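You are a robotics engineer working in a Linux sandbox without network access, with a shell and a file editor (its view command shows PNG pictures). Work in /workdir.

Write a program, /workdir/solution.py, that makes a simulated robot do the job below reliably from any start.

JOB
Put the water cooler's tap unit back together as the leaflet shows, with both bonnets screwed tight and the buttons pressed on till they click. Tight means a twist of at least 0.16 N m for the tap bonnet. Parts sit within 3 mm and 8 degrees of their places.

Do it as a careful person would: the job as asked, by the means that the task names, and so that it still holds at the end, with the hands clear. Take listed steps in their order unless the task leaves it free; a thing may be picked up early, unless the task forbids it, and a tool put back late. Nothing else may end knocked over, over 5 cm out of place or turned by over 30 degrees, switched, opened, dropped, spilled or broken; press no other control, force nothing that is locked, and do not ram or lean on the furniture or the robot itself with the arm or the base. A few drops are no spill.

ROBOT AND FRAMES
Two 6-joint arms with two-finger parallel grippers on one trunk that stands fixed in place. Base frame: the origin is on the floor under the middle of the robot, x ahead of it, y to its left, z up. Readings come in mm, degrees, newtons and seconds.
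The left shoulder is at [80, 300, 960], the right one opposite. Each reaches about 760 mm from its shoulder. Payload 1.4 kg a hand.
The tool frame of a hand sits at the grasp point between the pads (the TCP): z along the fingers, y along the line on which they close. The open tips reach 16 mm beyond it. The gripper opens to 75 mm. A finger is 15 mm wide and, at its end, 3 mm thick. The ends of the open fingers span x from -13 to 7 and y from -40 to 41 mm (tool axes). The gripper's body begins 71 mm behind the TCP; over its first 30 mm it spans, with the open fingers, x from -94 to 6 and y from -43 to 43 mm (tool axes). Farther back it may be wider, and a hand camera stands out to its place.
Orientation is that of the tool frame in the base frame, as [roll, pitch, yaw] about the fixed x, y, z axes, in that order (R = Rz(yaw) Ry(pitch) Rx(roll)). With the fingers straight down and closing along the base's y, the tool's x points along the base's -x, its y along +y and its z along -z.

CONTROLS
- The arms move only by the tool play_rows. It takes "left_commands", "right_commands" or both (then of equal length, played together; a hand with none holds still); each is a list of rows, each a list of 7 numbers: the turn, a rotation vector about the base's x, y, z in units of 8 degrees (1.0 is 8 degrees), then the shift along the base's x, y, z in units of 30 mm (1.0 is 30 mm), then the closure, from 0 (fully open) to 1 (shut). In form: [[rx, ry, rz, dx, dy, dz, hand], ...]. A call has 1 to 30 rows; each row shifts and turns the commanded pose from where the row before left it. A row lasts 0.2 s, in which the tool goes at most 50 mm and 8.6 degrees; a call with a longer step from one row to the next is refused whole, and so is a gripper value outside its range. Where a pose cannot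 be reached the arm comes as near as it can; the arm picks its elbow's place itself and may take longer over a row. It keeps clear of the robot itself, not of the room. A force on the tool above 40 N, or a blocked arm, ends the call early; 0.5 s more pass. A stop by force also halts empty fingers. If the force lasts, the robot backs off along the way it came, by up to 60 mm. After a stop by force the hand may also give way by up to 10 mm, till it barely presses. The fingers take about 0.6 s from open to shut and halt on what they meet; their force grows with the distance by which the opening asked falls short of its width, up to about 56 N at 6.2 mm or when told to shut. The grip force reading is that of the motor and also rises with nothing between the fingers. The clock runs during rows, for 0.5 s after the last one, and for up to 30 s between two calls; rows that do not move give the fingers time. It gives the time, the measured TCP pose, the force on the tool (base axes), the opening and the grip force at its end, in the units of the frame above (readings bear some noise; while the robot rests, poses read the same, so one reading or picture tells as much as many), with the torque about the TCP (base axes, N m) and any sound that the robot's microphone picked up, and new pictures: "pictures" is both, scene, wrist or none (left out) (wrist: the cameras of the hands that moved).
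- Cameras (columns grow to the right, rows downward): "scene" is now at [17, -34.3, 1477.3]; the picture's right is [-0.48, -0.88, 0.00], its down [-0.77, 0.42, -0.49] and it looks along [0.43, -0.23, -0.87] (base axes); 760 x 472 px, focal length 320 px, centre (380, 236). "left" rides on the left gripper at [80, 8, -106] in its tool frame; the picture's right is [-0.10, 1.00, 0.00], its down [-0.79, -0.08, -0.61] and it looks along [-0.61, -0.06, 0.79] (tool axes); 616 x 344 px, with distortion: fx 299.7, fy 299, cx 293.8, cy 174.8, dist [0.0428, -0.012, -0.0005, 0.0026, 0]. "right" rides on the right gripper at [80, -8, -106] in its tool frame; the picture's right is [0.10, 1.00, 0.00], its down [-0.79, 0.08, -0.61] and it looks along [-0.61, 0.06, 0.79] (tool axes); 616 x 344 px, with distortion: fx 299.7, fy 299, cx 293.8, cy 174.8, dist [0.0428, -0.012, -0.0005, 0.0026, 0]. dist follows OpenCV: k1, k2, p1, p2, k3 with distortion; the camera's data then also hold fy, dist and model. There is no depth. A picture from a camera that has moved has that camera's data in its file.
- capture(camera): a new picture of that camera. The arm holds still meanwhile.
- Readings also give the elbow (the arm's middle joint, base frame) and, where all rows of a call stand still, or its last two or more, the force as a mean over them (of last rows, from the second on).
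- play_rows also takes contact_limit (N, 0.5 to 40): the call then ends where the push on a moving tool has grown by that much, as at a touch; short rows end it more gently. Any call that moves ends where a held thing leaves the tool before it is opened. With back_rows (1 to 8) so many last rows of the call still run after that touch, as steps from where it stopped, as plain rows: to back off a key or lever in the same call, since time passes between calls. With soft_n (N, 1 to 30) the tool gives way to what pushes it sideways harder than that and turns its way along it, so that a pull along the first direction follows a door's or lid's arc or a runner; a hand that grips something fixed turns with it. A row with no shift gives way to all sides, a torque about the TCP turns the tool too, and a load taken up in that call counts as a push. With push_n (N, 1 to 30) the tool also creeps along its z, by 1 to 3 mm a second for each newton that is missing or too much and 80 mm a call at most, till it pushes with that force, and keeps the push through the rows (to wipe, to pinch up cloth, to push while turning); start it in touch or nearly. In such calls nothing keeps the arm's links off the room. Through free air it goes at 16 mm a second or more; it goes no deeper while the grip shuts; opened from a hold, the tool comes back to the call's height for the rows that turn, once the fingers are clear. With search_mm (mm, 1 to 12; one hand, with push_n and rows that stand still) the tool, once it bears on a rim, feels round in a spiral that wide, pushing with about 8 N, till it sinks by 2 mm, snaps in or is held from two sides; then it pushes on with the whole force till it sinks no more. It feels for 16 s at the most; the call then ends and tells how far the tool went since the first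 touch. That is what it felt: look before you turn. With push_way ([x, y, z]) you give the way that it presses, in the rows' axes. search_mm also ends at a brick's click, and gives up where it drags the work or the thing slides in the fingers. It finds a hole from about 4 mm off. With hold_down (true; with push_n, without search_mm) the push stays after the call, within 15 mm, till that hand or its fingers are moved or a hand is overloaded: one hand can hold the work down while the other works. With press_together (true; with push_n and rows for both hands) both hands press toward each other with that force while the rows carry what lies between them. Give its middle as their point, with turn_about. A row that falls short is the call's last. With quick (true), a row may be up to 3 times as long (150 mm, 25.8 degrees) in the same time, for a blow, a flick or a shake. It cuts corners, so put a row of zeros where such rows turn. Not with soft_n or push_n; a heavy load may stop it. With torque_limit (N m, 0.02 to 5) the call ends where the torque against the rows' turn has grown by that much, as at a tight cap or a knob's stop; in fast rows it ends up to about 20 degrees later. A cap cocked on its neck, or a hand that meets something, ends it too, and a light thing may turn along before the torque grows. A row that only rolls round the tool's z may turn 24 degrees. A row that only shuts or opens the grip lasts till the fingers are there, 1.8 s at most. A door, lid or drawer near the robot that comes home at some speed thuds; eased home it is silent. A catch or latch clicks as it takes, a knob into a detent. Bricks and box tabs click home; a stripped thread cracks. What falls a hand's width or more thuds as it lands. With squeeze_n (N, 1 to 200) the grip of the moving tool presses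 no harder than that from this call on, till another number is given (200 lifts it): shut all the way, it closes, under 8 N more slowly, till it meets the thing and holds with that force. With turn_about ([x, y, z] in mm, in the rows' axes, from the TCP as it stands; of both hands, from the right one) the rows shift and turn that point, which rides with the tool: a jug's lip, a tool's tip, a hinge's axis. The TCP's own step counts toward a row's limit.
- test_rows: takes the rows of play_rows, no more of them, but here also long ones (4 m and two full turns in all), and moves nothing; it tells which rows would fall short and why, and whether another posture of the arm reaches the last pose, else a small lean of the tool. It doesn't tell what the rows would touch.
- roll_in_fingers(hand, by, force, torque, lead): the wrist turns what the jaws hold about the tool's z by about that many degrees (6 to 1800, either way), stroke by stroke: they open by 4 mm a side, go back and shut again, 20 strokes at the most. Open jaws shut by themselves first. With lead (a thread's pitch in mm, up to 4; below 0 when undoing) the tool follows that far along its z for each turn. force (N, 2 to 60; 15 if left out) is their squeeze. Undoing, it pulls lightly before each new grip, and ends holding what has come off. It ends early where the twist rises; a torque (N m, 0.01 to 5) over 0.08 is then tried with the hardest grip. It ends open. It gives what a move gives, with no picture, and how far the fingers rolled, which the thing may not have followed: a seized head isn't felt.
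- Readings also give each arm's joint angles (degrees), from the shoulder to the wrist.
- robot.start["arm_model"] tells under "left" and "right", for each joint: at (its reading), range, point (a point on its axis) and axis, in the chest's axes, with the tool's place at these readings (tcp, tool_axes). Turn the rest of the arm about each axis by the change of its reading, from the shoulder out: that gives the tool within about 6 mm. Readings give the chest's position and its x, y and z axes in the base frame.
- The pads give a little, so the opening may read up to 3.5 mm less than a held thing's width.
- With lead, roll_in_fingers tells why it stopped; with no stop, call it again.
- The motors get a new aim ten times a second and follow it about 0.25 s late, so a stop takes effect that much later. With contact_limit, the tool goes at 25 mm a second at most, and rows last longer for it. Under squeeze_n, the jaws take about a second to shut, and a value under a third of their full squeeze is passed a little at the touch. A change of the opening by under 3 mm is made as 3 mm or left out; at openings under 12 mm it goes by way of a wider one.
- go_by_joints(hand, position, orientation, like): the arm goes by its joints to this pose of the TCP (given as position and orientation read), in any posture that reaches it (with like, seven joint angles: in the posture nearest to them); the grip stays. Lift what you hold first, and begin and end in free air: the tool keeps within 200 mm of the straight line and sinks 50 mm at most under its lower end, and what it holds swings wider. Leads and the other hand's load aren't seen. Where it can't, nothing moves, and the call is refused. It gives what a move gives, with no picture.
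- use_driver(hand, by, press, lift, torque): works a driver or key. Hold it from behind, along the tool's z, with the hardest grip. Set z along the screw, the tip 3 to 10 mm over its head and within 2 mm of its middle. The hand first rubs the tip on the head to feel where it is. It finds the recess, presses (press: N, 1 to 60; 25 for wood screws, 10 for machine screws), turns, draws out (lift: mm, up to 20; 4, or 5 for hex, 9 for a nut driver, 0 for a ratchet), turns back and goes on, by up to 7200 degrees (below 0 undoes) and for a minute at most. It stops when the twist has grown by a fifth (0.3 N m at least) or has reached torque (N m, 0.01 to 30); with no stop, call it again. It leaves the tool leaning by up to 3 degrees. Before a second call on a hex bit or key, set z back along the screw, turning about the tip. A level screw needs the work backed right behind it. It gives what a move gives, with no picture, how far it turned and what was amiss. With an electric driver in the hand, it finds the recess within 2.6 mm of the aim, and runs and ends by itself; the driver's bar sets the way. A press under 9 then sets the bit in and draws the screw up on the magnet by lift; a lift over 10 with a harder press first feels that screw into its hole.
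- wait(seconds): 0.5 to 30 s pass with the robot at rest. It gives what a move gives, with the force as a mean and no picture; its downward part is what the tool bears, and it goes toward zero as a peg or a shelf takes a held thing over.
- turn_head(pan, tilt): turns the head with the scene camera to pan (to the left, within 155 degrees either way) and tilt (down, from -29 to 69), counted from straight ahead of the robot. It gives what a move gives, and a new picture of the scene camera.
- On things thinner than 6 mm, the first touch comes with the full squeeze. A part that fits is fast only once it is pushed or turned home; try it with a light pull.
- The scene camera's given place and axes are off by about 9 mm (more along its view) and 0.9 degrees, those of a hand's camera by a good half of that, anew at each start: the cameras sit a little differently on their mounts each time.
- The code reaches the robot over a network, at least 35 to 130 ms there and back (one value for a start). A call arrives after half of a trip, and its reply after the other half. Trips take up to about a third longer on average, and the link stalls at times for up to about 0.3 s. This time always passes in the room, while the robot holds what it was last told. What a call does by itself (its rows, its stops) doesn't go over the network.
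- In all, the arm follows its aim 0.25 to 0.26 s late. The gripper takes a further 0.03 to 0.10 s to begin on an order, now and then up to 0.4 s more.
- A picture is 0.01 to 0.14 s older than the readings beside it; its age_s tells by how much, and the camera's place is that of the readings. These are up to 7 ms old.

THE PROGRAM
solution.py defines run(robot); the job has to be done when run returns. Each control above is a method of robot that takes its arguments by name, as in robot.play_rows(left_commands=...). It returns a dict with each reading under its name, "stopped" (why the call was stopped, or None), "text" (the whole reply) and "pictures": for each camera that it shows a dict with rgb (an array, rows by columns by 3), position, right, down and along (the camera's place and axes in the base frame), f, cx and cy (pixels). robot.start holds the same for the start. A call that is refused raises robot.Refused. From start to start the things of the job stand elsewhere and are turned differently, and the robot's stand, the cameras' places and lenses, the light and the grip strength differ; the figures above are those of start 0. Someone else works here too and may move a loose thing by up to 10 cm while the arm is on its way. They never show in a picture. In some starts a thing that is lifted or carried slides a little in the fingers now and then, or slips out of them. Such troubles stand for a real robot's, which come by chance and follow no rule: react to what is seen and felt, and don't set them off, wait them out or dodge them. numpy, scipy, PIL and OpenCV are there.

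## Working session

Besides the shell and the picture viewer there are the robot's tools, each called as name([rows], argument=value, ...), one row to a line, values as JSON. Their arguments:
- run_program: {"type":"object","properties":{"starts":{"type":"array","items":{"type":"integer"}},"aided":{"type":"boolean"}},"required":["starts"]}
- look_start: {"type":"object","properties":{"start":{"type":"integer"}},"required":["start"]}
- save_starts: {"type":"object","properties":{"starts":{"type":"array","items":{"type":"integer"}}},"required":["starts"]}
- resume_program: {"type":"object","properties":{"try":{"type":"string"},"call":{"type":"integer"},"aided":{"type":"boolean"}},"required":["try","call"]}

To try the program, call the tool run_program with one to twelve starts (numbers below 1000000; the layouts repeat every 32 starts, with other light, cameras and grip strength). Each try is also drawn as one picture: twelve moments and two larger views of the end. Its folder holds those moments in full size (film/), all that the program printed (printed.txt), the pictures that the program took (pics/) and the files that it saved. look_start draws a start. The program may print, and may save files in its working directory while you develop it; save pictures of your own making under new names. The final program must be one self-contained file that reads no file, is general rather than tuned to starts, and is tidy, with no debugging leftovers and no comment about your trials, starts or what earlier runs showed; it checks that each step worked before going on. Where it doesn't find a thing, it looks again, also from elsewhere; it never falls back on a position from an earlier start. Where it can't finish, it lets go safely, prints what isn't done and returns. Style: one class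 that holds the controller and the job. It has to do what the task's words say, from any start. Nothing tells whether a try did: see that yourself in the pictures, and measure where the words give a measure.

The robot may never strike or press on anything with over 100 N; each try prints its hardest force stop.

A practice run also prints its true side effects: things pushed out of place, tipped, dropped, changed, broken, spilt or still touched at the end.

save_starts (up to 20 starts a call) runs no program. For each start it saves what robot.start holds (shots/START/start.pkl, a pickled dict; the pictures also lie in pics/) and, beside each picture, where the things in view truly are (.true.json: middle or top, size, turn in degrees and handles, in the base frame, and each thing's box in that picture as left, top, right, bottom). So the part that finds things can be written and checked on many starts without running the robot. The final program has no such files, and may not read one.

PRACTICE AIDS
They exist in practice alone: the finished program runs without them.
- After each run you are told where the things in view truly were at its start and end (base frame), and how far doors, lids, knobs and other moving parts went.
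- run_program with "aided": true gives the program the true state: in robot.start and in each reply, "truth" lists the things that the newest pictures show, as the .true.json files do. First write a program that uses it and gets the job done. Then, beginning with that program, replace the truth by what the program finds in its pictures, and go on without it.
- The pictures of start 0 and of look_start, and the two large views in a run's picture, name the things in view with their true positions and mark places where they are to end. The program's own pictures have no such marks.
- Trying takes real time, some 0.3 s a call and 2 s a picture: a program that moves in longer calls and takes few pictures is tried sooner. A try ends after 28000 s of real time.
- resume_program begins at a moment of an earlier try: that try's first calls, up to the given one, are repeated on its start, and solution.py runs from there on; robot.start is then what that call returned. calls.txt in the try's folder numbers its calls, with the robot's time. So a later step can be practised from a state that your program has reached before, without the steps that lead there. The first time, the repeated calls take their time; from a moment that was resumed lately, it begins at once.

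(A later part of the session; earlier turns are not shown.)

```bash
cd /workdir && cat src/d_move.py src/e_find.py
```

```text
    # ------------------------------------------------------------ room to move

    def obstacles(self, hand, without=()):
        """All that this hand's arm must not touch."""
        boxes = [bounds(self.where(self.mat), TABLE_TOP), bounds(np.eye(4), HEAD_POST)]
        for thing in self.things:
            if thing.known and thing.parent is not hand and not any(thing is other for other in without):
                frame = self.where(thing)
                boxes += [bounds(frame, piece.corners) for piece in thing.model.walls]
        other = self.other(hand)
        for centre, radius in zip(arm_balls(self.links(other)), ARM_BALLS[:, 4]):
            boxes.append(bounds(shift(*centre), lathe((radius, -radius), (radius, radius), sides=4)))
        return np.array(boxes)

    def other(self, hand):
        return self.hands[hand is self.hands[0]]

    def hand_points(self, opening, load=None, grasp=None):
        """Surface of the hand and its load in the tool's frame, each point with the room it needs."""
        tip, rest, palm = self.skins['hand']
        finger = np.vstack([tip, rest]) + [0, opening / 2, 0, 0]
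        points = [finger, finger * [1, -1, 1, 1], palm]
        if load is not None:
            surface = carry(self.local(load) if grasp is None else grasp, self.skins[load.kind])
            points.append(np.pad(surface, ((0, 0), (0, 1))))
        return np.vstack(points)

    def clearance(self, hand, joints, points, obstacles, enough=40.0):
        """Least room round the arm and the hand's points. The wrist must also stay ahead of the shoulder."""
        frames = self.links(hand, joints)
        ahead = (frames[4] - frames[0])[:3, 3] @ frames[0, :3, 0]
        arm = min((distances(obstacles, arm_balls(frames)[3:]) - ARM_BALLS[3:, 4]).min(), ahead - 50)
        middle = (points[:, :3].min(0) + points[:, :3].max(0)) / 2
        size = np.linalg.norm(points[:, :3] - middle, axis=1).max()
        near = distances(obstacles, carry(frames[-1], [middle]))[:, 0] < size + enough
        if arm < 0 or not near.any():
            return min(arm, enough)
        return min(arm, enough, (distances(obstacles[near], carry(frames[-1], points[:, :3])) - points[:, 3]).min())

    def reach(self, hand, frame):
        """True joint angles for a tool pose, or None."""
        joints = backward(self.base(hand), frame)
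        return joints if self.spare(hand, joints, frame) > 0 else None

    def spare(self, hand, joints, frame):
        """Degrees left to a joint's limit, or to where a straight elbow makes the readings useless."""
        left = slack(joints - self.joint_error(hand))
        if left > 0:
            unshifted = backward(hand.shoulder, frame)
            straighter, other = sorted((unshifted[2], joints[2]))
            left = min(left, slack(unshifted) + 2 * DEG, 15 * DEG + 1.3 * straighter - other)
        return left / DEG

    def way_is_free(self, hand, start, goal, points, obstacles, margins):
        """Walks a straight line of joint angles in strides that the clearance allows."""
        sweep = max(np.abs(goal - start) @ [750, 750, 500, 320, 250, 130], 1)
        share = 0
        while share < 1:
            need = min(margins[0] + 0.08 * share * sweep, margins[1] + 0.08 * (1 - share) * sweep, 22)
            room = self.clearance(hand, start + share * (goal - start), points, obstacles, 70)
            if room < need:
                return False
            share += max(1.5 * (room - need), 12) / sweep
        return True

    def find_way(self, hand, goal):
        """Corners of a free way from the present joint angles to the goal, or None."""
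        start, obstacles = self.true_joints(hand), self.obstacles(hand)
        points, random = self.hand_points(hand.opening, hand.held), np.random.default_rng(1)
        ends = [self.clearance(hand, joints, points, obstacles) - 3 for joints in (start, goal)]
        if self.way_is_free(hand, start, goal, points, obstacles, ends):
            return [goal]
        trees = [[([start], ends[0])], [([goal], ends[1])]]
        for attempt in range(800):
            mine, theirs = trees[attempt % 2], trees[1 - attempt % 2]
            path, margin = mine[random.integers(len(mine)) if attempt > 20 else 0]
            if attempt // 2 % 2:
                via = path[-1] + random.uniform(0, 0.7) * (theirs[0][0][0] - path[-1])
                via += random.normal([0, -14, -8, 0, 0, 0], [12, 14, 14, 20, 12, 15]) * DEG * random.uniform(0.3, 1.6)
            else:
                step = random.normal([-50, 0, 55], [45, 35, 55]) * random.uniform(0.5, 1.6)
                via = backward(self.base(hand), shift(*step) @ self.links(hand, path[-1])[-1])
            if (slack(via - self.joint_error(hand)) < DEG or self.clearance(hand, via, points, obstacles) < 25
                    or not self.way_is_free(hand, path[-1], via, points, obstacles, (margin, 22))):
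                continue
            mine.append((path + [via], 22))
            for rest, last in sorted(theirs, key=lambda node: len(node[0]) + np.linalg.norm(node[0][-1] - via))[:4]:
                if self.way_is_free(hand, via, rest[-1], points, obstacles, (22, last)):
                    way = path + [via] + rest[::-1]
                    return (way[::-1] if attempt % 2 else way)[1:]
        return None

    # ------------------------------------------------------------ moving

    def set_up_motion(self, start):
        def padded(points, room):
            return np.pad(points, ((0, 0), (0, 1)), constant_values=room)

        tip, *rest = FINGERS[0].pieces
        self.skins = {kind: skin(model.walls, 10 if model.radius > 50 else 6) for kind, model in SHAPES.items()}
        self.skins['hand'] = padded(skin([tip], 4), 0), padded(skin(rest, 10), 1), padded(skin(PALM.pieces + STALK.pieces, 12), 2)
        for hand in self.hands:
            hand.command, hand.closure = self.tool_reading(hand, start), 0.0
            hand.sag, hand.friction = np.zeros(6), FRICTION.copy()
        self.reply, self.sounds = start, ''

    def take_reply(self, reply):
        self.reply = reply
        self.sounds += str(reply.get('heard', ''))
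        for hand in self.hands:
            self.note_posture(hand, self.tool_reading(hand, reply), reply[hand.name + '_opening'])
        return reply

    def play(self, hand, aims, **options):
        """Sends joint aims as rows. Returns whether all of them ran."""
        steps, last = [], backward(hand.shoulder, hand.command)
        for aim in aims:
            count = int(np.nan_to_num(np.abs(aim - last) @ [750, 750, 500, 250, 200, 320]) / 100) + 1
            steps += list(np.linspace(np.where(np.isnan(last), aim, last), aim, count + 1)[1:])
            last = aim
        rows = []
        for aim in steps:
            frame = forward(hand.shoulder, aim)[-1]
            row = np.r_[rotation_vector(frame @ inverse(hand.command)) / DEG / 8, (frame - hand.command)[:3, 3] / 30]
            parts = int(max(np.linalg.norm(row[:3]), np.linalg.norm(row[3:]) / 1.5)) + 1
            rows += [[*map(float, row / parts), hand.closure]] * parts
            hand.command = frame
        for first in range(0, len(rows), 30):
            reply = self.take_reply(self.robot.play_rows(**{hand.name + '_commands': rows[first:first + 30]}, **options))
            if reply['stopped'] or 'commanded pose is now' in reply['text'] or 'out of reach' in reply['text']:
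                hand.command = self.tool_reading(hand, reply)
                return False
        return True

    def follow(self, hand, path, learn=0.4, lead=0, **options):
        """Runs along true joint angles, leading each joint by its friction, its play and the force wanted."""
        path = np.array([self.true_joints(hand), *path])
        steps = np.diff(path, axis=0)
        way = np.tanh(steps / (0.03 * DEG)) * (np.ptp(path, axis=0) > 0.1 * DEG)
        aims = path[1:] - self.joint_error(hand) + hand.sag + way * hand.friction + lead
        aims = (aims + way * BACKLASH + np.abs(way) * hand.lash).clip(JOINT_LOW - 2 * DEG, JOINT_HIGH + 2 * DEG)
        done, last = self.play(hand, aims, **options), steps[-3:].sum(0)
        if done:
            hand.lash = np.where(np.abs(last) > 0.8 * DEG, -np.sign(last) * BACKLASH, hand.lash)
        if done and learn:
            lag = aims[-1] - hand.joints - hand.sag - way[-1] * hand.friction
            lag = lag.clip(-DEG, DEG) * (np.abs(way[-1]) > 0.9)
            hand.sag += learn * lag
            hand.friction = (hand.friction + 0.12 * lag * way[-1]).clip(0.4 * FRICTION, 2.2 * FRICTION)
        return done

    def travel(self, hand, frame):
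        """Goes to a tool pose by a free way. Returns whether it got there."""
        goal = self.reach(hand, frame)
        return goal is not None and self.go(hand, goal)

    def go(self, hand, joints):
        way = self.find_way(hand, joints)
        if way is None:
            return False
        path, last = [], self.true_joints(hand)
        for corner in way:
            count = int(np.abs(corner - last) @ [750, 750, 500, 250, 200, 320] / (45 if hand.held else 70)) + 2
            eased = (1 - np.cos(np.linspace(0, np.pi, count + 1)[1:, None])) / 2
            path, last = path + list(last + (0.6 * eased + 0.4 * np.linspace(0, 1, count + 1)[1:, None]) * (corner - last)), corner
        return self.follow(hand, path, learn=0.6)

    def line(self, hand, goal, start=None, about=(0, 0, 0), stride=6.0):
        """Joint angles along a straight line of a point on the tool."""
        start = self.where(hand) if start is None else start
        first, last = carry(start, about), carry(goal, about)
        spin = rotation_vector(goal @ inverse(start))
        count = int(max(np.linalg.norm(last - first), 90 * np.linalg.norm(spin)) / stride) + 1
        return [backward(self.base(hand), pose(turn(share * spin) @ start, first + share * (last - first))
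                         @ shift(*-np.array(about))) for share in np.linspace(0, 1, count + 1)[1:]]

    def glide(self, hand, goal, about=(0, 0, 0), stride=6.0, **options):
        path = self.line(hand, goal, about=about, stride=stride)
        return not np.isnan(path).any() and self.follow(hand, path, **options)

    def miss(self, hand, goal, about):
        here = self.where(hand)
        return np.r_[rotation_vector(goal @ inverse(here)), carry(goal, about) - carry(here, about)]

    def nudge(self, hand, goal, about, allowed, **options):
        """Small move with as few joints as will do, since each joint that slips adds its own error."""
        joints, scale = self.true_joints(hand), np.array(allowed) * [DEG, DEG, DEG, 1, 1, 1]
        frames = self.links(hand, joints)
        rates = joint_twists(frames, carry(frames[-1], about)) / scale[:, None]
        wanted, options_by_cost = self.miss(hand, goal, about) / scale, []
        for pattern in range(1, 64):
            used = pattern >> np.arange(6) & 1 > 0
            step = np.zeros(6)
            step[used] = np.linalg.lstsq(rates[:, used], wanted, rcond=1e-4)[0]
            scatter = used * np.where(np.abs(step) < 0.25 * DEG, 0.17, 0.12) * DEG
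            cost = ((rates @ step - wanted) ** 2).sum() + ((rates * scatter) ** 2).sum() + ((step / (4 * DEG)) ** 2).sum()
            options_by_cost.append((slack(hand.joints + step) < min(slack(hand.joints), -DEG), cost, pattern, step))
        step = min(options_by_cost)[-1]
        count = int(np.linalg.norm(wanted[3:] * scale[3:]) / 5) + 1
        return self.follow(hand, joints + np.linspace(0, 1, count + 1)[1:, None] * step, **options)

    def settle(self, hand, goal, about=(0, 0, 0), allowed=(1, 1, 1.5, 0.7, 0.7, 1), tries=8, **options):
        """Nudges till the tool's turn (degrees) and a point's place miss by no more than allowed."""
        scale = np.array(allowed) * [DEG, DEG, DEG, 1, 1, 1]
        for attempt in range(tries + 1):
            miss = np.abs(self.miss(hand, goal, about) / scale).max()
            if miss < 1 + 0.06 * attempt:
                return True
            if attempt == tries or not self.nudge(hand, goal, about, allowed, **options):
                return False

    def set_opening(self, hand, opening, **options):
        hand.closure = float(np.clip(1 - opening / 75, 0, 1))
        rows = [[0.0] * 6 + [hand.closure]] * 2
        return self.take_reply(self.robot.play_rows(**{hand.name + '_commands': rows}, **options))

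    def look(self, camera):
        return self.open_view(camera.name, self.robot.capture(camera=camera.name)['pictures'][camera.name])

    def press(self, hand, force, point, **options):
        """Pushes down at a point of the tool by bending the soft joints."""
        joints = self.true_joints(hand)
        ramp = np.linspace(0.2, 1, 6)[:, None] * self.bend(hand, joints, force, point)
        return self.follow(hand, [joints] * len(ramp), learn=0, lead=ramp, **options)

    def bend(self, hand, joints, force, point):
        frames = self.links(hand, joints)
        return -force * joint_twists(frames, carry(frames[-1], point))[5] / STIFFNESS

    def let_up(self, hand):
        self.follow(hand, [self.true_joints(hand)] * 2, learn=0)

    @staticmethod
    def insist(condition, trouble):
        if not condition:
            raise RuntimeError(trouble)

    def park(self, hand):
        joints = np.array([40 * hand.side, 3, 88, 72, 0, 0]) * DEG
        if np.abs(hand.joints - joints).max() > 5 * DEG:
            self.insist(self.go(hand, joints + self.joint_error(hand)), f'the {hand.name} hand did not get out of the way')

    # ------------------------------------------------------------ finding things

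    def find_mat(self, view):
        """Places the mat where its outline holds the most teal. Returns whether its edges fit there."""
        x, y = np.mgrid[0:1000:4, -800:800:4]
        pixels = self.pixels(view, np.dstack([x, y, np.full(x.shape, TABLE)])).reshape(*x.shape, 2)
        red, green, blue = np.moveaxis(sample(np.log(view.rgb.astype(np.float32) + 5), pixels), -1, 0)
        teal = (green - red > 0.2) & (np.abs(blue - green) < 0.6 * (green - red))
        size = np.ptp(MAT.corners, axis=0)[1::-1] / 4
        score = cv2.blur(teal.astype(np.float32), tuple(size.round().astype(int)), borderType=cv2.BORDER_CONSTANT)
        best = np.unravel_index(score.argmax(), x.shape)
        frame = shift(x[best] - MAT.middle[0], y[best], TABLE)
        self.put(self.mat, None, frame, (0, 0, 0.05), (12, 12, 0))
        self.put(self.unit, self.mat, frame, (0, 0, 0.1), (0.4, 0.4, 0))
        return score.max() > 0.3 and self.fit([view], [self.unit, self.mat], 0.6, 4) >= 0.6

    def chart(self, view):
        """Keeps a picture for searching: its camera's place over the mat, and the table as it shows it."""
        mat = self.where(self.mat)
        view.back, view.lens = inverse(self.where(view.camera)) @ mat, self.lens(view)
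        pixels = self.pixels(view, carry(mat, CHART)).reshape(*CHART.shape[:2], 2)
        free = in_picture(view.lens, pixels[1::3, 1::3], 3)
        free[free] = ~self.covered(view, carry(mat, CHART[1::3, 1::3][free]))
        free = cv2.resize(cv2.erode(free.astype(np.uint8), None), CHART.shape[1::-1], interpolation=cv2.INTER_NEAREST) > 0
        red, green, blue = cv2.split(np.log(cv2.GaussianBlur(view.rgb.astype(np.float32), (0, 0), 0.7) + 5))
        view.colours = cv2.merge([(red + green + blue) / 3, red - green, blue - (red + green) / 2])
        view.chart = sample(view.colours, pixels)
        on_mat = free & (np.abs(CHART - MAT.middle) < np.ptp(MAT.corners, axis=0) / 2 + 20 * Z).all(2)
        if on_mat.sum() > 300:
            view.camera.teal = np.median(view.chart[on_mat], axis=0)
        view.colours, view.chart = view.colours - view.camera.teal, view.chart - view.camera.teal
        sight = inverse(view.back)[:3, 3] - CHART
        view.weight = free * unit(sight)[..., 2] ** 4 * 1e5 / (sight ** 2).sum(2)
        return view

    @staticmethod
    def colour_misfit(colours, part):
        *colour, spread = COLOURS[part.name]
        return (((colours - np.float32(colour)) / np.float32([0.5, spread, spread])) ** 2).sum(-1)

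    def candidates(self, views, part, rest, allowed):
        """Poses at which the part's footprint has its colour and stands out from what is round it."""
        weight = sum(view.weight for view in views)
        chart = (sum(view.chart * view.weight[..., None] for view in views) / (weight[..., None] + 1e-9)).astype(np.float32)
        half, lying = int(part.model.radius / CELL) + 6, abs(rest[2, 2]) < 0.9
        yaws = np.arange(0, 180, 6 if part.model.radius > 50 else 20 if lying else 180) * DEG
        scores, seen = [], (weight > 0).astype(np.float32)
        for yaw in yaws:
            footprint = np.zeros((2 * half + 1,) * 2, np.float32)
            corners = carry(turn(Z * yaw) @ rest, part.model.corners)[:, 1::-1] / CELL + half
            cv2.fillConvexPoly(footprint, cv2.convexHull(corners.round().astype(np.int32)), 1)
            kernels = cv2.erode(footprint, None), cv2.dilate(footprint, None, iterations=5) - cv2.dilate(footprint, None)
            inside, around = (cv2.filter2D(chart, -1, k) / (cv2.filter2D(seen, -1, k)[..., None] + 1) for k in kernels)
            contrast = np.linalg.norm((inside - around) * np.float32([0.6, 1, 1]), axis=2)
            scores.append(np.sqrt(contrast) / (1 + self.colour_misfit(inside, part) / 8))
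        score, best = np.max(scores, axis=0) * allowed * seen, np.argmax(scores, axis=0)
        peaks = np.argwhere((score == cv2.dilate(score, None, iterations=5)) & (score > 0))
        peaks = peaks[np.argsort(-score[tuple(peaks.T)])[:12]]
        return [shift(*CHART[i, k, :2]) @ turn(Z * (yaws[best[i, k]] + flip)) @ rest
                for i, k in peaks for flip in (0, np.pi)[:1 + lying]]

    def verify(self, views, part, frame, stages=((2.0, 3, 2), (0.7, 3, 1))):
        """Slides a pose to where the part's edges fit all pictures best. Gives its merit and that pose.

        Each stage has a stride, a number of strides to either side and a blur. A plain sighting has a merit over 1.
        """
        model = part.model
        inner = np.vstack([0.55 * piece.corners + 0.45 * piece.middle for piece in model.pieces])
        turns = (-1, -0.5, 0, 0.5, 1) if abs(frame[2, 2]) < 0.9 or model.radius > 50 else (0,)
        for stride, count, blur in stages:
            middle, span = carry(frame, model.middle), range(-count, count + 1)
            steps = np.array(list(product(turns, span, span))) * [3 / model.radius, 1, 1] * stride
            merits, total, misfit, reach = np.zeros(len(steps)), 0.15, 0, int(stride * count / CELL)
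            cells = tuple(slice(max(index - reach, 0), index + reach + 1) for index in chart_cell(middle))
            for view in sorted(views, key=lambda view: -view.weight[cells].max())[:5]:
                weight, placed = np.sqrt(view.weight[cells].max()), view.back @ frame
                if not weight:
                    break
                marks = outline(model, view.lens, placed, max(2, model.radius / 10))
                marks = subset(marks, ~hidden(model.walls, inverse(placed)[:3, 3], marks.points, -0.25))
                pixels, ahead = (project(view.lens, carry(placed, marks.points + k * marks.way)) for k in (0, 0.1))
                bins = np.round(azimuth((ahead - pixels).T) * 8 / np.pi + 4).astype(int) % 8
                rates = pixel_rates(view.lens, shift(*-middle) @ inverse(view.back), carry(frame, marks.points) - middle)
                spots = (pixels + 0.5 + (rates[..., 2:5] @ steps.T).transpose(2, 0, 1)).astype(int).clip(0, view.lens.size - 1)
                merits += weight * self.blurred_maps(view, blur)[bins, spots[..., 1], spots[..., 0]].mean(1, float)
                colour = np.median(sample(view.colours, project(view.lens, carry(placed, inner))), axis=0)
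                misfit += weight * min(self.colour_misfit(colour, part), 12)
                total += weight
            yaw, dx, dy = steps[merits.argmax()]
            frame = shift(*middle + [dx, dy, 0]) @ turn(Z * yaw) @ shift(*-middle) @ frame
        return merits.max() / (total + misfit / 8) / (0.035 if model.radius > 50 else 0.06), frame

    def locate(self, views, part, rests):
        """Looks for a part in charted pictures, where no other known thing is.

        Gives the two likeliest poses, each after its merit.
        """
        part.known, mat, coarse = False, self.where(self.mat), CHART[::2, ::2]
        allowed = np.ones(coarse.shape[:2], bool)
        for thing in (thing for thing in self.things if thing.known and thing is not self.mat):
            taken = np.array([bounds(inverse(mat) @ self.where(thing), piece.corners) for piece in thing.model.pieces])
            allowed &= distances(taken, coarse.reshape(-1, 3)).min(0).reshape(allowed.shape) > 5
        allowed = allowed.repeat(2, 0).repeat(2, 1) & (CHART[..., 0] > TABLE_EDGE)
        frames = [frame for rest in rests for frame in self.candidates(views, part, rest, allowed)]
        found = [self.verify(views, part, frame) for frame in frames]
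        if max((merit for merit, _ in found), default=0) < 1.6 and part.model.radius < 30:
            tiles = CHART[8::17, 8::17][cv2.dilate(allowed.astype(np.uint8), None, iterations=8)[8::17, 8::17] > 0]
            guesses = [shift(x, y) @ rests[0] for x, y, _ in tiles]
            if abs(rests[0][2, 2]) < 0.9:
                spots = [carry(frame, part.model.middle) for _, frame in sorted(found, key=lambda match: -match[0])[:6]]
                guesses = [shift(x, y) @ turn(Z * yaw * DEG) @ rests[0] for x, y, _ in spots for yaw in range(0, 360, 30)]
            rough = [self.verify(views, part, guess, ((2.5, 7, 2),))[1] for guess in guesses]
            found += [self.verify(views, part, frame, ((0.8, 3, 1),)) for frame in rough]
        best = []
        for merit, frame in sorted(found, key=lambda match: -match[0]):
            cell = chart_cell(carry(frame, part.model.middle))
            if allowed[cell] and merit > 0.45 and len(best) < 2:
                best.append((merit, mat @ frame))
                cv2.circle(allowed.view(np.uint8), (int(cell[1]), int(cell[0])), 15, 0, -1)
        return best

    def lay(self, part, frame, turns, shifts):
        """Believes that a part lies on the table at this pose."""
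        middle = carry(inverse(self.where(self.mat)) @ frame, part.model.middle)
        self.put(part, self.mat, frame, (0, 0, turns), (shifts, shifts, 0.3), middle)

    def confirm(self, view, part, frame, rests):
        """Tries a part's ways of lying round a likely place on a fresh picture. Returns whether one fits."""
        spot, options = carry(frame, part.model.middle) * [1, 1, 0] + TABLE * Z, [frame]
        for rest in rests:
            yaws = range(0, 360, 30) if abs(rest[2, 2]) < 0.9 else (0,)
            options += [shift(*spot) @ turn(Z * yaw * DEG) @ rest for yaw in yaws if part.model.radius < 50]
        supports = []
        for option in options:
            self.lay(part, option, 10, 5)
            supports.append(self.fit([view], [part], np.inf))
        self.lay(part, options[np.argmax(supports)], 10, 5)
        if part.model.radius > 50:
            self.loosen(part, (6, 6, 0), (0, 0, 4))
        need = self.least_support(part) + 0.12
        fits = self.fit([view], [part], need, 3) >= need
        others = [self.middle(other) for other in self.parts if other.known and other.parent is self.mat and other is not part]
        part.known = (fits and self.verify([view], part, self.local(part), ((0.7, 1, 1),))[0] > 0.9
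                      and all(np.linalg.norm(self.middle(part) - other) > 8 for other in others))
        return part.known

    def middle(self, thing):
        return carry(self.where(thing), thing.model.middle)
```

```bash
cd /workdir && cat src/e_plan.py
```

```text
    # ------------------------------------------------------------ choosing grasps

    def rate_pose(self, hand, frame, opening, obstacles):
        """How much room and reach a tool pose leaves; None where it has too little."""
        joints = backward(self.base(hand), frame)
        spare = self.spare(hand, joints, frame)
        if spare < 2:
            return None
        points = self.hand_points(opening)
        tips = points[:, 3] == 0
        tip = self.clearance(hand, joints, points[tips], obstacles, 4) + self.leeway / 3
        body = self.clearance(hand, joints, points[~tips], obstacles, 14) + self.leeway if tip > 0.5 else 0
        if body < 1:
            return None
        strain = 1.5 * joints[4] ** 2 + 0.5 * joints[5] ** 2 + np.interp(joints[2] / DEG, (24, 38, 55), (11, 2, 0))
        failed = sum(np.abs(frame - tried)[:3, :3].max() < 0.2 and np.linalg.norm(frame - tried) < 25 for tried in self.setbacks)
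        return tip + 2 * np.sqrt(body) + 1.5 * np.sqrt(min(spare, 16)) - strain - 4 * failed

    def rate_poses(self, hand, frames, opening, obstacles):
        """The ratings of several poses, or None if one of them won't do."""
        ratings = []
        for frame in frames:
            ratings.append(self.rate_pose(hand, frame, opening, obstacles))
            if ratings[-1] is None:
                return None
        return ratings

    @staticmethod
    def backed_off(tool, distance):
        """A tool pose drawn back between straight up and along the fingers."""
        return shift(*distance * unit(Z - tool[:3, 2])) @ tool

    def best_spin(self, hand, poses, hold, opening, rise, obstacles, twist=0):
        """Best of a part's poses for a grasp, with room to come, go and twist: its rating and that pose."""
        rated = [(self.rate_pose(hand, frame @ hold, opening, obstacles), frame) for frame in poses if (frame @ hold)[2, 2] < 0.2]
        for rating, frame in sorted((entry for entry in rated if entry[0] is not None), key=lambda entry: -entry[0]):
            tool = frame @ hold
            steps = shift(z=rise) @ tool, self.backed_off(tool, 20), self.backed_off(tool, 50), frame @ turn(-Z * twist) @ hold
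            ratings = self.rate_poses(hand, steps, opening, obstacles)
            if ratings:
                return min(rating, ratings[0] + 1), frame
        return None

    def equal_poses(self, part, frame):
        step = 180 if part.model.radius > 50 else 5 if self.leeway else 10
        return [frame @ turn(Z * spin * DEG) for spin in range(0, 360, step)]

    def ways_to_take(self, part, frame, bank=0):
        """Rating and spun pose by hand and grasp, for a part that lies at frame.

        With bank, the hand may come tipped sideways; the part rights itself between the closing pads.
        """
        ways = {}
        for hand in self.hands:
            obstacles = self.obstacles(hand, [part])
            for number, grasp in enumerate(GRASPS[part.kind]):
                poses = self.equal_poses(part, frame)
                for spun, angle in product(poses, (bank, -bank) if bank else ()):
                    pad, axis = carry(spun @ grasp.hold, PAD), unit(np.cross((spun @ grasp.hold)[:3, 1], Z))
                    poses.append(shift(*pad) @ turn(axis * angle * DEG) @ shift(*-pad) @ spun)
                best = self.best_spin(hand, poses, grasp.hold, grasp.width + 2 * self.gap(), 15, obstacles)
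                if best:
                    ways[hand.name, number] = best
        return ways

    def gap(self):
        return GAP - self.leeway / 3

    def ways_to_seat(self, part, side):
        """The same for its seat. What goes under the taps may be brought with its far side raised."""
        ways, home = {}, self.where(self.unit) @ seat(part.kind, side)
        edge, rise = part.model.corners[part.model.corners[:, 2] < 1, 0].max(), SEATS[part.kind][1] + 5
        for hand in self.hands:
            obstacles = self.obstacles(hand, [part])
            for tilt in TILTS.get(part.kind, (0,)):
                frame = home @ shift(-edge) @ turn(-Y * tilt * DEG) @ shift(edge)
                for number, grasp in enumerate(GRASPS[part.kind]):
                    best = self.best_spin(hand, self.equal_poses(part, frame), grasp.hold, grasp.width + 6, rise, obstacles,
                                          20 * DEG * (part.kind == 'bonnet'))
                    if best and tilt and self.body_room(hand, best[1] @ grasp.hold, grasp.width + 6, obstacles) < 8:
                        continue
                    if best and best[0] - tilt / 4 > ways.get((hand.name, number), (-99,))[0]:
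                        ways[hand.name, number] = best[0] - tilt / 4, best[1]
        return ways

    def body_room(self, hand, frame, opening, obstacles):
        points = self.hand_points(opening)
        return self.clearance(hand, backward(self.base(hand), frame), points[points[:, 3] > 0], obstacles, 14)

    def best_move(self, part, sources, targets, side=None):
        """The carry that suits both ends best, or None. It ends at a seat, or with no side on the mat."""
        moves = []
        for name, number in sorted(sources.keys() & targets.keys()):
            (first, source), (last, target) = sources[name, number], targets[name, number]
            grasp = GRASPS[part.kind][number]
            moves.append(SimpleNamespace(
                part=part, hand=self.hands[HANDS.index(name)], grasp=grasp, number=number, side=side, guide=None,
                spin=inverse(self.where(part)) @ source, aside=np.eye(4), toe=np.zeros(3), end=0, pull=None,
                target=inverse(self.where(self.mat if side is None else self.unit)) @ target,
                rating=min(first, last) + 0.2 * (first + last) + grasp.merit))
        return max(moves, key=lambda move: move.rating, default=None)

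    def free_rests(self, part):
        """Poses in which a part can be laid down on the mat, clear of everything else."""
        mat = self.where(self.mat)
        obstacles = np.array([bounds(self.where(thing), piece.corners) for thing in self.things
                              if thing.known and thing is not part for piece in thing.model.pieces])
        grid = np.array([[x, y, 8] for x in range(-180, 20, 20) for y in range(-340, 341, 20)], float)
        room = np.minimum(distances(obstacles, carry(mat, grid)).min(0), part.model.radius + 60)
        merit = room - 0.08 * np.linalg.norm(carry(mat, grid)[:, :2] - [400, 0], axis=1)
        if part.home is not None:
            yield mat @ part.home
        for _ in range(4):
            spot = grid[merit.argmax()]
            merit[np.linalg.norm(grid - spot, axis=1) < 130] = -np.inf
            for rest in RESTS[part.kind]:
                turned = part.model.radius > 50 or abs(rest[2, 2]) < 0.9
                for yaw in range(0, 180 if part.model.radius > 50 else 360, 45) if turned else (0,):
                    frame = mat @ shift(*spot[:2]) @ turn(Z * yaw * DEG) @ rest
                    points = carry(frame, self.skins[part.kind])
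                    if points[:, 2].min() < TABLE + 3 and distances(obstacles, points).min() > 12:
                        yield frame

    def plan_stop(self, hand):
        """A carry that lays down what a hand holds, or None."""
        part, held = hand.held, {(hand.name, hand.move.number): (20, np.eye(4))}
        for self.leeway, frame in product((0, 3), self.free_rests(part)):
            stop = self.best_move(part, held, self.ways_to_take(part, frame))
            if stop:
                return stop
        return None

    def plan_detour(self, part, sources, targets):
        """First carry of a way to the seat over one or two stops on the mat, or None."""
        stops, options = [], []
        for frame in self.free_rests(part):
            ways = self.ways_to_take(part, frame)
            first, last = self.best_move(part, sources, ways), self.best_move(part, ways, targets)
            stops.append((first, ways, last))
            if first and last:
                options.append((min(first.rating, last.rating), first))
                if options[-1][0] > 17 or len(options) > 5:
                    break
        if not options:
            for (first, ways, _), (_, others, last) in product(stops, stops):
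                between = first and last and self.best_move(part, ways, others)
                if between:
                    options.append((min(first.rating, between.rating, last.rating), first))
        return max(options, key=lambda option: option[0], default=(0, None))[1]

    def ways_to_hook(self, part, pull):
        """Poses that put one fingertip just over a part's rear edge, from where it can sink and pull."""
        frame, way = self.where(part), unit(pull)
        surface, middle = carry(frame, self.skins[part.kind]), carry(frame, part.model.middle)
        edge = np.r_[(middle + 0.8 * way * ((surface - middle) @ way).min())[:2], surface[:, 2].max()]
        sink = shift(z=-0.15 * np.ptp(surface[:, 2]))
        for hand in self.hands:
            obstacles = self.obstacles(hand, [part])
            for lean, swing, roll, side in product(DRAG_LEANS, range(-45, 46, 5), (-10, 0, 10), (1, -1)):
                axes = tool_axes(azimuth(edge - hand.shoulder) + swing * DEG, lean * DEG, roll * DEG)
                corners = carry(axes, FINGERS[side < 0].pieces[0].corners + side * DRAG_OPENING / 2 * Y)
                tool = pose(axes, edge - corners[corners[:, 2] < corners[:, 2].min() + 0.5].mean(0))
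                steps = [shift(*share * pull) @ sink @ tool for share in (0, 0.3, 0.6, 1)] + [self.backed_off(tool, 50)]
                rating = abs(way @ axes[:3, 1]) < 0.6 and self.rate_poses(hand, steps, DRAG_OPENING, obstacles)
                if rating:
                    yield SimpleNamespace(part=part, hand=hand, pull=pull, sink=sink, rating=min(rating),
                                          hold=inverse(frame) @ shift(z=2) @ tool, tip=carry(inverse(tool), edge))

    def plan_drag(self, part):
        """A way to draw a hemmed-in part into the open, or None."""
        frame, things, options = self.where(part), self.obstacles(self.hands[0], [part])[1:], []
        surface = carry(frame, self.skins[part.kind])
        for length, way in product((40, 75), ring(1, 0, 12)):
            room = [distances(things, surface + step * way).min() for step in range(0, length + 1, 5)]
            if min(room) > min(room[0] - 1.5, 4) and room[-1] > 12:
                ratings = [rating for rating, _ in self.ways_to_take(part, shift(*length * way) @ frame).values()]
                options.append((np.mean(sorted(ratings + [0] * 3)[-3:]) - length / 20, length * way))
        for merit, pull in sorted(options, key=lambda option: -option[0]):
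            drag = merit > 8 and max(self.ways_to_hook(part, pull), key=lambda drag: drag.rating, default=None)
            if drag:
                return drag
        return None

    def plan(self, parts, side):
        """The next carry towards getting one of these parts onto its seat. Failing that a drag, or a tight carry."""
        bank, options = BANKS.get(parts[0].kind, 0), []
        for self.leeway, bank, penalty in ((0, 0, 0), (0, bank, 2), (3, bank, 7)):
            targets = self.ways_to_seat(parts[0], side)
            sources = [self.ways_to_take(part, self.where(part), bank) for part in parts]
            moves = [self.best_move(part, ways, targets, side) for part, ways in zip(parts, sources)]
            move = max(filter(None, moves), key=lambda move: move.rating, default=None)
            for part, ways in zip(parts, sources):
                move = move or (ways and self.plan_detour(part, ways, targets))
            if move:
                options.append((move.rating - penalty, self.leeway, move))
                if move.rating > 9:
                    break
            for part, ways in zip(parts, sources):
                hemmed = not options or max((rating for rating, _ in ways.values()), default=0) < 9
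                drag = penalty and hemmed and part.parent is self.mat and part.drags < 2 and self.plan_drag(part)
                if drag:
                    return drag
        for part in parts:
            part.known = bool(options) or part.parent is self.unit
        self.insist(options, f'found no way to grasp the {parts[0].name} and seat it')
        _, self.leeway, move = max(options, key=lambda option: option[0])
        return move

    def plan_strokes(self, part):
        """Hand, grasp and range of spins with which an upright bonnet can be turned farthest."""
        frame, spins, options = shift(*self.where(part)[:3, 3]), np.arange(-120, 121, 5) * DEG, []
        for hand in self.hands:
            obstacles = self.obstacles(hand, [part])
            for grasp in (grasp for grasp in GRASPS[part.kind] if 50 <= grasp.lean <= 80):
                tools = [frame @ turn(Z * spin) @ grasp.hold for spin in spins]
                ratings = np.array([self.rate_pose(hand, tool, STROKE_OPENING, obstacles) or 0 for tool in tools])
                for low, count in product(range(len(spins)), range(4, 19, 2)):
                    span = ratings[low:low + count + 1]
                    if len(span) > count and span.min() > 8:
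                        options.append((count + span.min() + grasp.merit, hand, grasp, spins[low + count], spins[low]))
        self.insist(options, 'found no room to turn the bonnet')
        return max(options, key=lambda option: option[0])[1:]
```

```bash
cd /workdir && sed -n 1,330p src/f_job.py
```

```text
    # ------------------------------------------------------------ looking

    def observe(self, hand, target, prefer, ranges=(220, 290, 370), room=30, keep_clear=()):
        """Brings a hand's camera to see the target clear of the fingers, along a line that prefer rates high."""
        if hand.opening < 70:
            self.set_opening(hand, 75)
        obstacles, points = np.array([*self.obstacles(hand), *keep_clear]), self.hand_points(hand.opening)
        camera, options = self.local(hand.camera), []
        ray = camera[:3, :3] @ unit(np.array([0, -0.18, 1]))
        for distance, lean, swing in product(ranges, range(-24, 61, 12), range(-60, 61, 15)):
            axes = tool_axes(azimuth(target - hand.shoulder) + swing * DEG, lean * DEG)
            frame = pose(axes, target - carry(axes, camera[:3, 3] + distance * ray))
            joints = backward(self.base(hand), frame)
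            if self.spare(hand, joints, frame) > 4:
                ease = 1 - 0.05 * joints[4] ** 2 - 0.05 * joints[5] ** 2 - max(55 - joints[2] / DEG, 0) / 100
                options.append((prefer(carry(axes, ray)) * ease / distance ** 0.7, frame, joints))
        failures = 0
        for _, frame, joints in sorted(options, key=lambda option: -option[0]):
            sight = np.linspace((frame @ camera)[:3, 3], target, 60)[:-8]
            if distances(obstacles, sight).min() > 4 and self.clearance(hand, joints, points, obstacles, 70) > room:
                failures += 1
                if self.travel(hand, frame) or failures == 3:
                    break
        return failures and np.abs(self.miss(hand, frame, PAD)[3:]).max() < 30

    def recheck(self, views, thing, others=()):
        """Fits a thing where it should be and, if that fits badly, where it may have slid to.

        Returns whether the pictures show it.
        """
        need, before = self.least_support(thing), (self.state, self.doubt.copy())
        support = self.fit(views, [thing, *others], need)
        if not 0 <= support < need + 0.25:
            return support > 0
        after, (self.state, self.doubt) = (self.state, self.doubt), before
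        if thing is self.unit:
            self.loosen(thing, (0, 0, 3), (5, 5, 0))
            if views[0].camera.parent.arm:
                drift = views[0].camera.parent.states[6:12]
                self.doubt[drift, drift] += (2 * DRIFT) ** 2
        elif thing.parent.arm:
            self.loosen(thing, (2, 8, 2), (4, 0.4, 4), PAD)
        elif thing.parent is self.unit:
            self.loosen(thing, (6, 6, 2), (2, 2, 4))
        else:
            self.loosen(thing, (0, 0, 10), (8, 8, 0), carry(self.local(thing), thing.model.middle))
        better = max(support, need) + 0.12
        if self.fit(views, [thing, *others], better, 2) >= better:
            return True
        self.state, self.doubt = after
        return support >= need

    @staticmethod
    def least_support(thing):
        return 0.35 if thing.name in ('pan', 'spring') else 0.5

    def sight(self, hand):
        """Takes a picture and places the camera by the unit and mat."""
        view = self.look(hand.camera)
        if hand.opening > 4 and not hand.held:
            self.fit([view], hand.fingers)
        self.recheck([view], self.unit, [self.mat])
        return view

    def study(self, part, hands, guide=None):
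        """Fits a part to fresh pictures of these hands' cameras. Returns whether they show it."""
        views = [self.sight(hand) for hand in hands]
        if guide:
            self.fit(views, [guide], self.least_support(guide))
        return self.recheck(views, part)

    def look_from_head(self):
        for hand in self.hands:
            self.park(hand)
        return self.open_view('scene', self.take_reply(self.robot.turn_head(pan=0, tilt=58))['pictures']['scene'])

    def look_down(self, target, ranges):
        """Charted pictures, one or none, of a place on the table from above."""
        for hand in sorted(self.hands, key=lambda hand: -hand.side * target[1]):
            self.park(self.other(hand))
            if not hand.held and self.observe(hand, target, lambda ray: ray[2] ** 2, ranges):
                return [self.chart(self.sight(hand))]
        return []

    def calibrate(self, hand):
        """Learns an arm's errors from pictures of the unit."""
        good = 0
        for x, y, slope in ((-60, 40, 0.6), (0, 0, 0.85), (-40, 90, 0.5), (-100, 0, 0.8), (-60, -40, 0.7)):
            target = carry(self.where(self.unit), [x, y * hand.side, 70])
            if self.observe(hand, target, lambda ray: 1 - abs(ray[2] + slope), (310, 380), 35 if good else 60):
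                view = self.look(hand.camera)
                self.fit([view], hand.fingers)
                good += self.fit([view], [self.unit, self.mat], 0.76, 12) >= 0.76
                if good == 2:
                    return
        self.insist(good, f'the {hand.name} camera did not find the unit')

    def survey(self):
        """Finds the unit, the arms' errors and the parts."""
        for _ in range(3):
            overview = self.look_from_head()
            if self.find_mat(overview):
                break
        self.loosen(self.mat, 0, (6, 6, 0))
        views = []
        for hand in self.hands:
            self.park(self.other(hand))
            self.calibrate(hand)
        for side, (x, y) in product((-1, 1), SURVEY_SPOTS):
            views += self.look_down(carry(self.where(self.mat), [x, y * side, 10]), (310, 380))
        views.append(self.overview())
        for part in self.parts:
            found = self.locate(views, part, RESTS[part.kind][:1])
            if found and found[0][0] > 1.5 and part.kind != 'bonnet':
                self.lay(part, found[0][1], 3, 1.5)
            else:
                self.inspect(views, part, found, RESTS[part.kind][:1])
        for part in self.parts:
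            if not part.known:
                self.hunt(part, views)
        self.surveyed = True

    def inspect(self, views, part, found, rests):
        """Looks closely at likely places of a part, and adds the pictures to the views."""
        for _, frame in found:
            close = [] if part.known else self.look_down(carry(frame, part.model.middle), (210, 260, 320))
            views += close
            if close:
                self.confirm(close[0], part, frame, rests)

    def overview(self):
        view = self.look_from_head()
        self.recheck([view], self.unit, [self.mat])
        return self.chart(view)

    def hunt(self, part, views=()):
        """Looks for a part from more and more places, beginning where it was last seen."""
        mat, last, views = self.where(self.mat), self.where(part)[:3, 3], [*views] or [self.overview()]
        spots = [carry(mat, [x, y * side, 10]) for x, y in SURVEY_SPOTS + SPARE_SPOTS for side in (1, -1)]
        spots = sorted([last * [1, 1, 0] + (TABLE + 10) * Z, *spots], key=lambda spot: np.linalg.norm(spot - last))
        for first in range(0, len(spots), 3):
            for spot in spots[first:first + 3]:
                views += self.look_down(spot, (310, 380))
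            self.inspect(views, part, self.locate(views, part, RESTS[part.kind]), RESTS[part.kind])
            if part.known:
                return

    # ------------------------------------------------------------ taking and laying down

    def approach(self, hand, part, hold, opening):
        """Brings the open fingers round a part, looking at it on the way."""
        def goal(distance):
            return self.backed_off(self.where(part) @ hold, distance)

        self.park(self.other(hand))
        self.set_opening(hand, opening)
        self.insist(self.travel(hand, goal(75)) or self.travel(hand, goal(50)), f'found no way to the {part.name}')
        planned = goal(0)
        for distance in (30, 8, 0):
            if part.parent is self.mat:
                self.loosen(part, 0, (0.5, 0.5, 0))
            if not self.study(part, [hand]) and part.parent is self.mat:
                part.known, doubted, part.doubted = distance < 30, part.doubted, True
                self.insist(doubted, f'the {part.name} has moved')
            self.insist(part.known and np.linalg.norm((goal(0) - planned)[:3, 3]) < 10, f'the {part.name} has moved')
            if distance == 30:
                self.setbacks.append(goal(0))
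            self.insist(not distance or self.glide(hand, goal(distance), contact_limit=15), f'the way to the {part.name} is blocked')
            self.settle(hand, goal(distance), PAD, (2, 2, 2, 1.5, 1.5, 1.5) if distance else (1.5, 1.5, 1.5, 0.8, 0.8, 0.8), 5)
        self.insist(np.abs(self.miss(hand, goal(0), PAD)[3:]).max() < 3, f'the hand did not reach the {part.name}')

    def grips(self, hand, width):
        return max(width - 4.5, 1) < hand.opening < width + 2

    def shut(self, hand, part, grasp):
        self.set_opening(hand, 0, squeeze_n=SQUEEZE[part.kind])
        if not self.grips(hand, grasp.width) or SQUEEZE[part.kind] < 200:
            self.set_opening(hand, 0)
        if not self.grips(hand, grasp.width):
            self.set_opening(hand, max(hand.opening + 3, grasp.width) + 2 * GAP)
            self.insist(False, f'the fingers missed the {part.name}')

    def take(self, move):
        hand, part, grasp = move.hand, move.part, move.grasp
        self.approach(hand, part, move.spin @ grasp.hold, grasp.width + 2 * self.gap())
        self.shut(hand, part, grasp)
        self.setbacks.pop()
        if part.parent is self.mat:
            part.home, part.doubted = self.local(part), False
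        off = inverse(self.where(hand)) @ self.where(part) @ move.spin @ grasp.hold
        centred = pose(turn(Y * rotation_vector(off)[1]), carry(off, PAD) * [1, 0, 1]) @ shift(*-PAD)
        self.put(part, hand, self.where(hand) @ centred @ inverse(grasp.hold), (0.7, 1.5, 0.7), (0.6, 0.25, 0.6), PAD)
        hand.held, hand.move = part, move
        self.carry_on(move, self.glide(hand, shift(z=20) @ self.where(hand)))
        self.glide(hand, self.backed_off(self.where(hand), 30))
        self.carry_on(move, True)
        self.study(part, [hand])

    def drag(self, move):
        """Hooks a fingertip over a part's rear edge and draws it over the table."""
        hand, part = move.hand, move.part
        self.approach(hand, part, move.hold, DRAG_OPENING)
        part.drags += 1
        self.press(hand, 3, move.tip)
        path = self.line(hand, shift(*move.pull) @ move.sink @ self.where(part) @ move.hold, stride=2.5)
        self.insist(not np.isnan(path).any(), 'the drag is out of reach')
        self.follow(hand, path, learn=0, lead=np.array([self.bend(hand, joints, 1.5, move.tip) for joints in path]))
        self.let_up(hand)
        self.lay(part, shift(*move.pull) @ self.where(part), 0, 0)
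        self.glide(hand, shift(*-0.1 * move.pull + 45 * Z) @ self.where(hand), learn=0)
        part.known = False

    def carry_on(self, move, arrived):
        """Checks a stage of a carry, and allows for a little sliding in the fingers."""
        self.insist(self.grips(move.hand, move.grasp.width), f'the {move.part.name} slipped out')
        self.insist(arrived, f'the way with the {move.part.name} is blocked')
        self.loosen(move.part, (0.2, 1, 0.2), (0.4, 0.05, 0.4), PAD)

    def destination(self, move):
        """Where the part is to go. A seat follows the part that it rests on or slides over."""
        if move.side is None:
            return self.where(self.mat) @ move.target
        frame = np.eye(4)
        if move.guide:
            guide = self.local(move.guide)
            top = carry(guide, Z * move.guide.model.corners[:, 2].max())
            frame = shift(top[0], top[1] - move.side * TAP_SPACING) @ turn(Z * azimuth(guide[:3, 0]) * (not move.side))
        return self.where(self.unit) @ frame @ move.aside @ move.target

    def goal(self, move, height):
        return shift(z=height) @ self.destination(move) @ inverse(self.local(move.part))

    def foot(self, move):
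        """The point of a held part that leads the way, in the tool's frame."""
        return carry(self.local(move.part), move.toe)

    def height(self, move):
        return carry(self.where(move.part) - self.destination(move), move.toe)[2]

    def release(self, move, frame, parent, turns, shifts):
        """Opens the fingers round a part that is then expected at frame, and draws back."""
        hand = move.hand
        self.put(move.part, parent, frame, turns, shifts)
        hand.held = None
        self.set_opening(hand, max(hand.opening, move.grasp.width) + 2 * GAP - 2)
        self.insist(self.glide(hand, self.backed_off(self.where(hand), 50)), 'the hand did not get clear')

    def lay_down(self, move):
        hand, part = move.hand, move.part
        self.park(self.other(hand))
        self.carry_on(move, self.travel(hand, self.goal(move, 40)))
        self.study(part, [hand])
        self.carry_on(move, self.glide(hand, self.goal(move, 10)))
        self.study(part, [hand])
        self.settle(hand, self.goal(move, 4), PAD, (1.5, 1.5, 3, 3, 3, 1), 4)
        self.lower(move, -0.5, 3)
        level = self.destination(move)
        self.release(move, shift(*(self.where(part) - level)[:2, 3]) @ level, self.mat, (0, 0, 3), (2, 2, 0.2))
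        self.study(part, [hand])

    # ------------------------------------------------------------ seating

    def watch(self, move):
        """Looks at the part and its seat with both hands' cameras. The grille hides too much of the pan."""
        if move.end and move.hand.held:
            self.loosen(move.part, (0.3, 2, 0.3), (3, 0.3, 3), PAD)
        return self.study(move.part, self.hands, None if move.part.kind == 'grille' else move.guide)

    def post_observer(self, move):
        hand, target = move.hand, self.destination(move)[:3, 3] + Z * min(SEATS[move.part.kind][1], 30)
        across, steep = unit(carry(self.where(hand), PAD) - self.where(hand.camera)[:3, 3]), not move.side
        keep_clear = [bounds(self.goal(move, 0), piece.corners) for piece in PALM.pieces + STALK.pieces]
        self.observe(self.other(hand), target, lambda ray: (1 - (ray @ across) ** 2) * np.hypot(*ray[:2]) ** 0.5
                     * (min(-ray[2], 0.7) if steep else 1), keep_clear=keep_clear)

    def align(self, move, height):
        """Holds the part over its seat, till fresh pictures no longer change the aim."""
        allowed = (0.7, 1.5, 0.4, 0.8, 0.8, 1.2) if move.end else (1.5, 1.5, 8, 0.35, 0.35, 1.2)
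        start = self.local(self.unit)
        for _ in range(5):
            before = self.miss(move.hand, self.goal(move, height), self.foot(move))
            self.watch(move)
            self.insist(self.unit_shift(start) < 5, f'the hand with the {move.part.name} pushes the unit')
            change = self.miss(move.hand, self.goal(move, height), self.foot(move)) - before
            self.settle(move.hand, self.goal(move, height), self.foot(move), allowed)
            if np.hypot(*change[3:5]) < (1.2 if move.end else 0.7) and np.hypot(*before[3:5]) < 2:
                break

    def unit_shift(self, start):
        """How far either end of the unit has slid from an earlier pose on the mat."""
        return np.linalg.norm(carry(self.local(self.unit) - start, [-80 * Y, 80 * Y]), axis=1).max()

    @staticmethod
    def allowance(move, play):
        return (1, 2, 0.5, play, play, 1.2) if move.part.model.radius > 50 else (2, 2, 8, play, play, 1.2)

    def lower(self, move, height, play=0.5):
        """Sinks the part in short steps, which keeps the push light, till it is at height or sinks no more."""
        stalls = 0
        while stalls < 2 and self.height(move) > height + 0.6:
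            before = self.height(move)
            goal = self.goal(move, max(before - 4.5, height - 1 - stalls))
            self.nudge(move.hand, goal, self.foot(move), self.allowance(move, play), learn=0)
            self.insist(self.grips(move.hand, move.grasp.width), f'the {move.part.name} slipped out')
            stalls = stalls + 1 if self.height(move) > before - 0.7 else 0

    def feel(self, move):
        """Slides a part that stays on a rim round its aim with a light push. Returns whether it sank in."""
        hand, foot, rim = move.hand, self.foot(move), self.height(move)
        across = self.where(hand)[:3, 1] * [1, 1, 0]
        for along, aside in FEELS:
            goal = shift(*along * np.cross(across, Z) + aside * across) @ self.goal(move, self.height(move))
            push = self.bend(hand, self.true_joints(hand), 4 if move.part.kind == 'bonnet' else 2.5, foot)
            self.nudge(hand, goal, foot, self.allowance(move, 0.5), learn=0, lead=push)
            self.insist(self.grips(hand, move.grasp.width), f'the {move.part.name} slipped out')
            if self.height(move) < rim - 2.3:
                move.aside = shift(*-self.miss(hand, self.goal(move, 0), foot)[3:5] / 2) @ move.aside
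                return True
        self.let_up(hand)
        return False

    def insert(self, move):
        """Lowers a part till it has entered its seat, feeling for the way in wherever it catches."""
        for _ in range(3):
            self.lower(move, 0)
            if self.height(move) < ENTERED[move.part.kind] or not self.feel(move):
                break
        return self.height(move) < ENTERED[move.part.kind]
```

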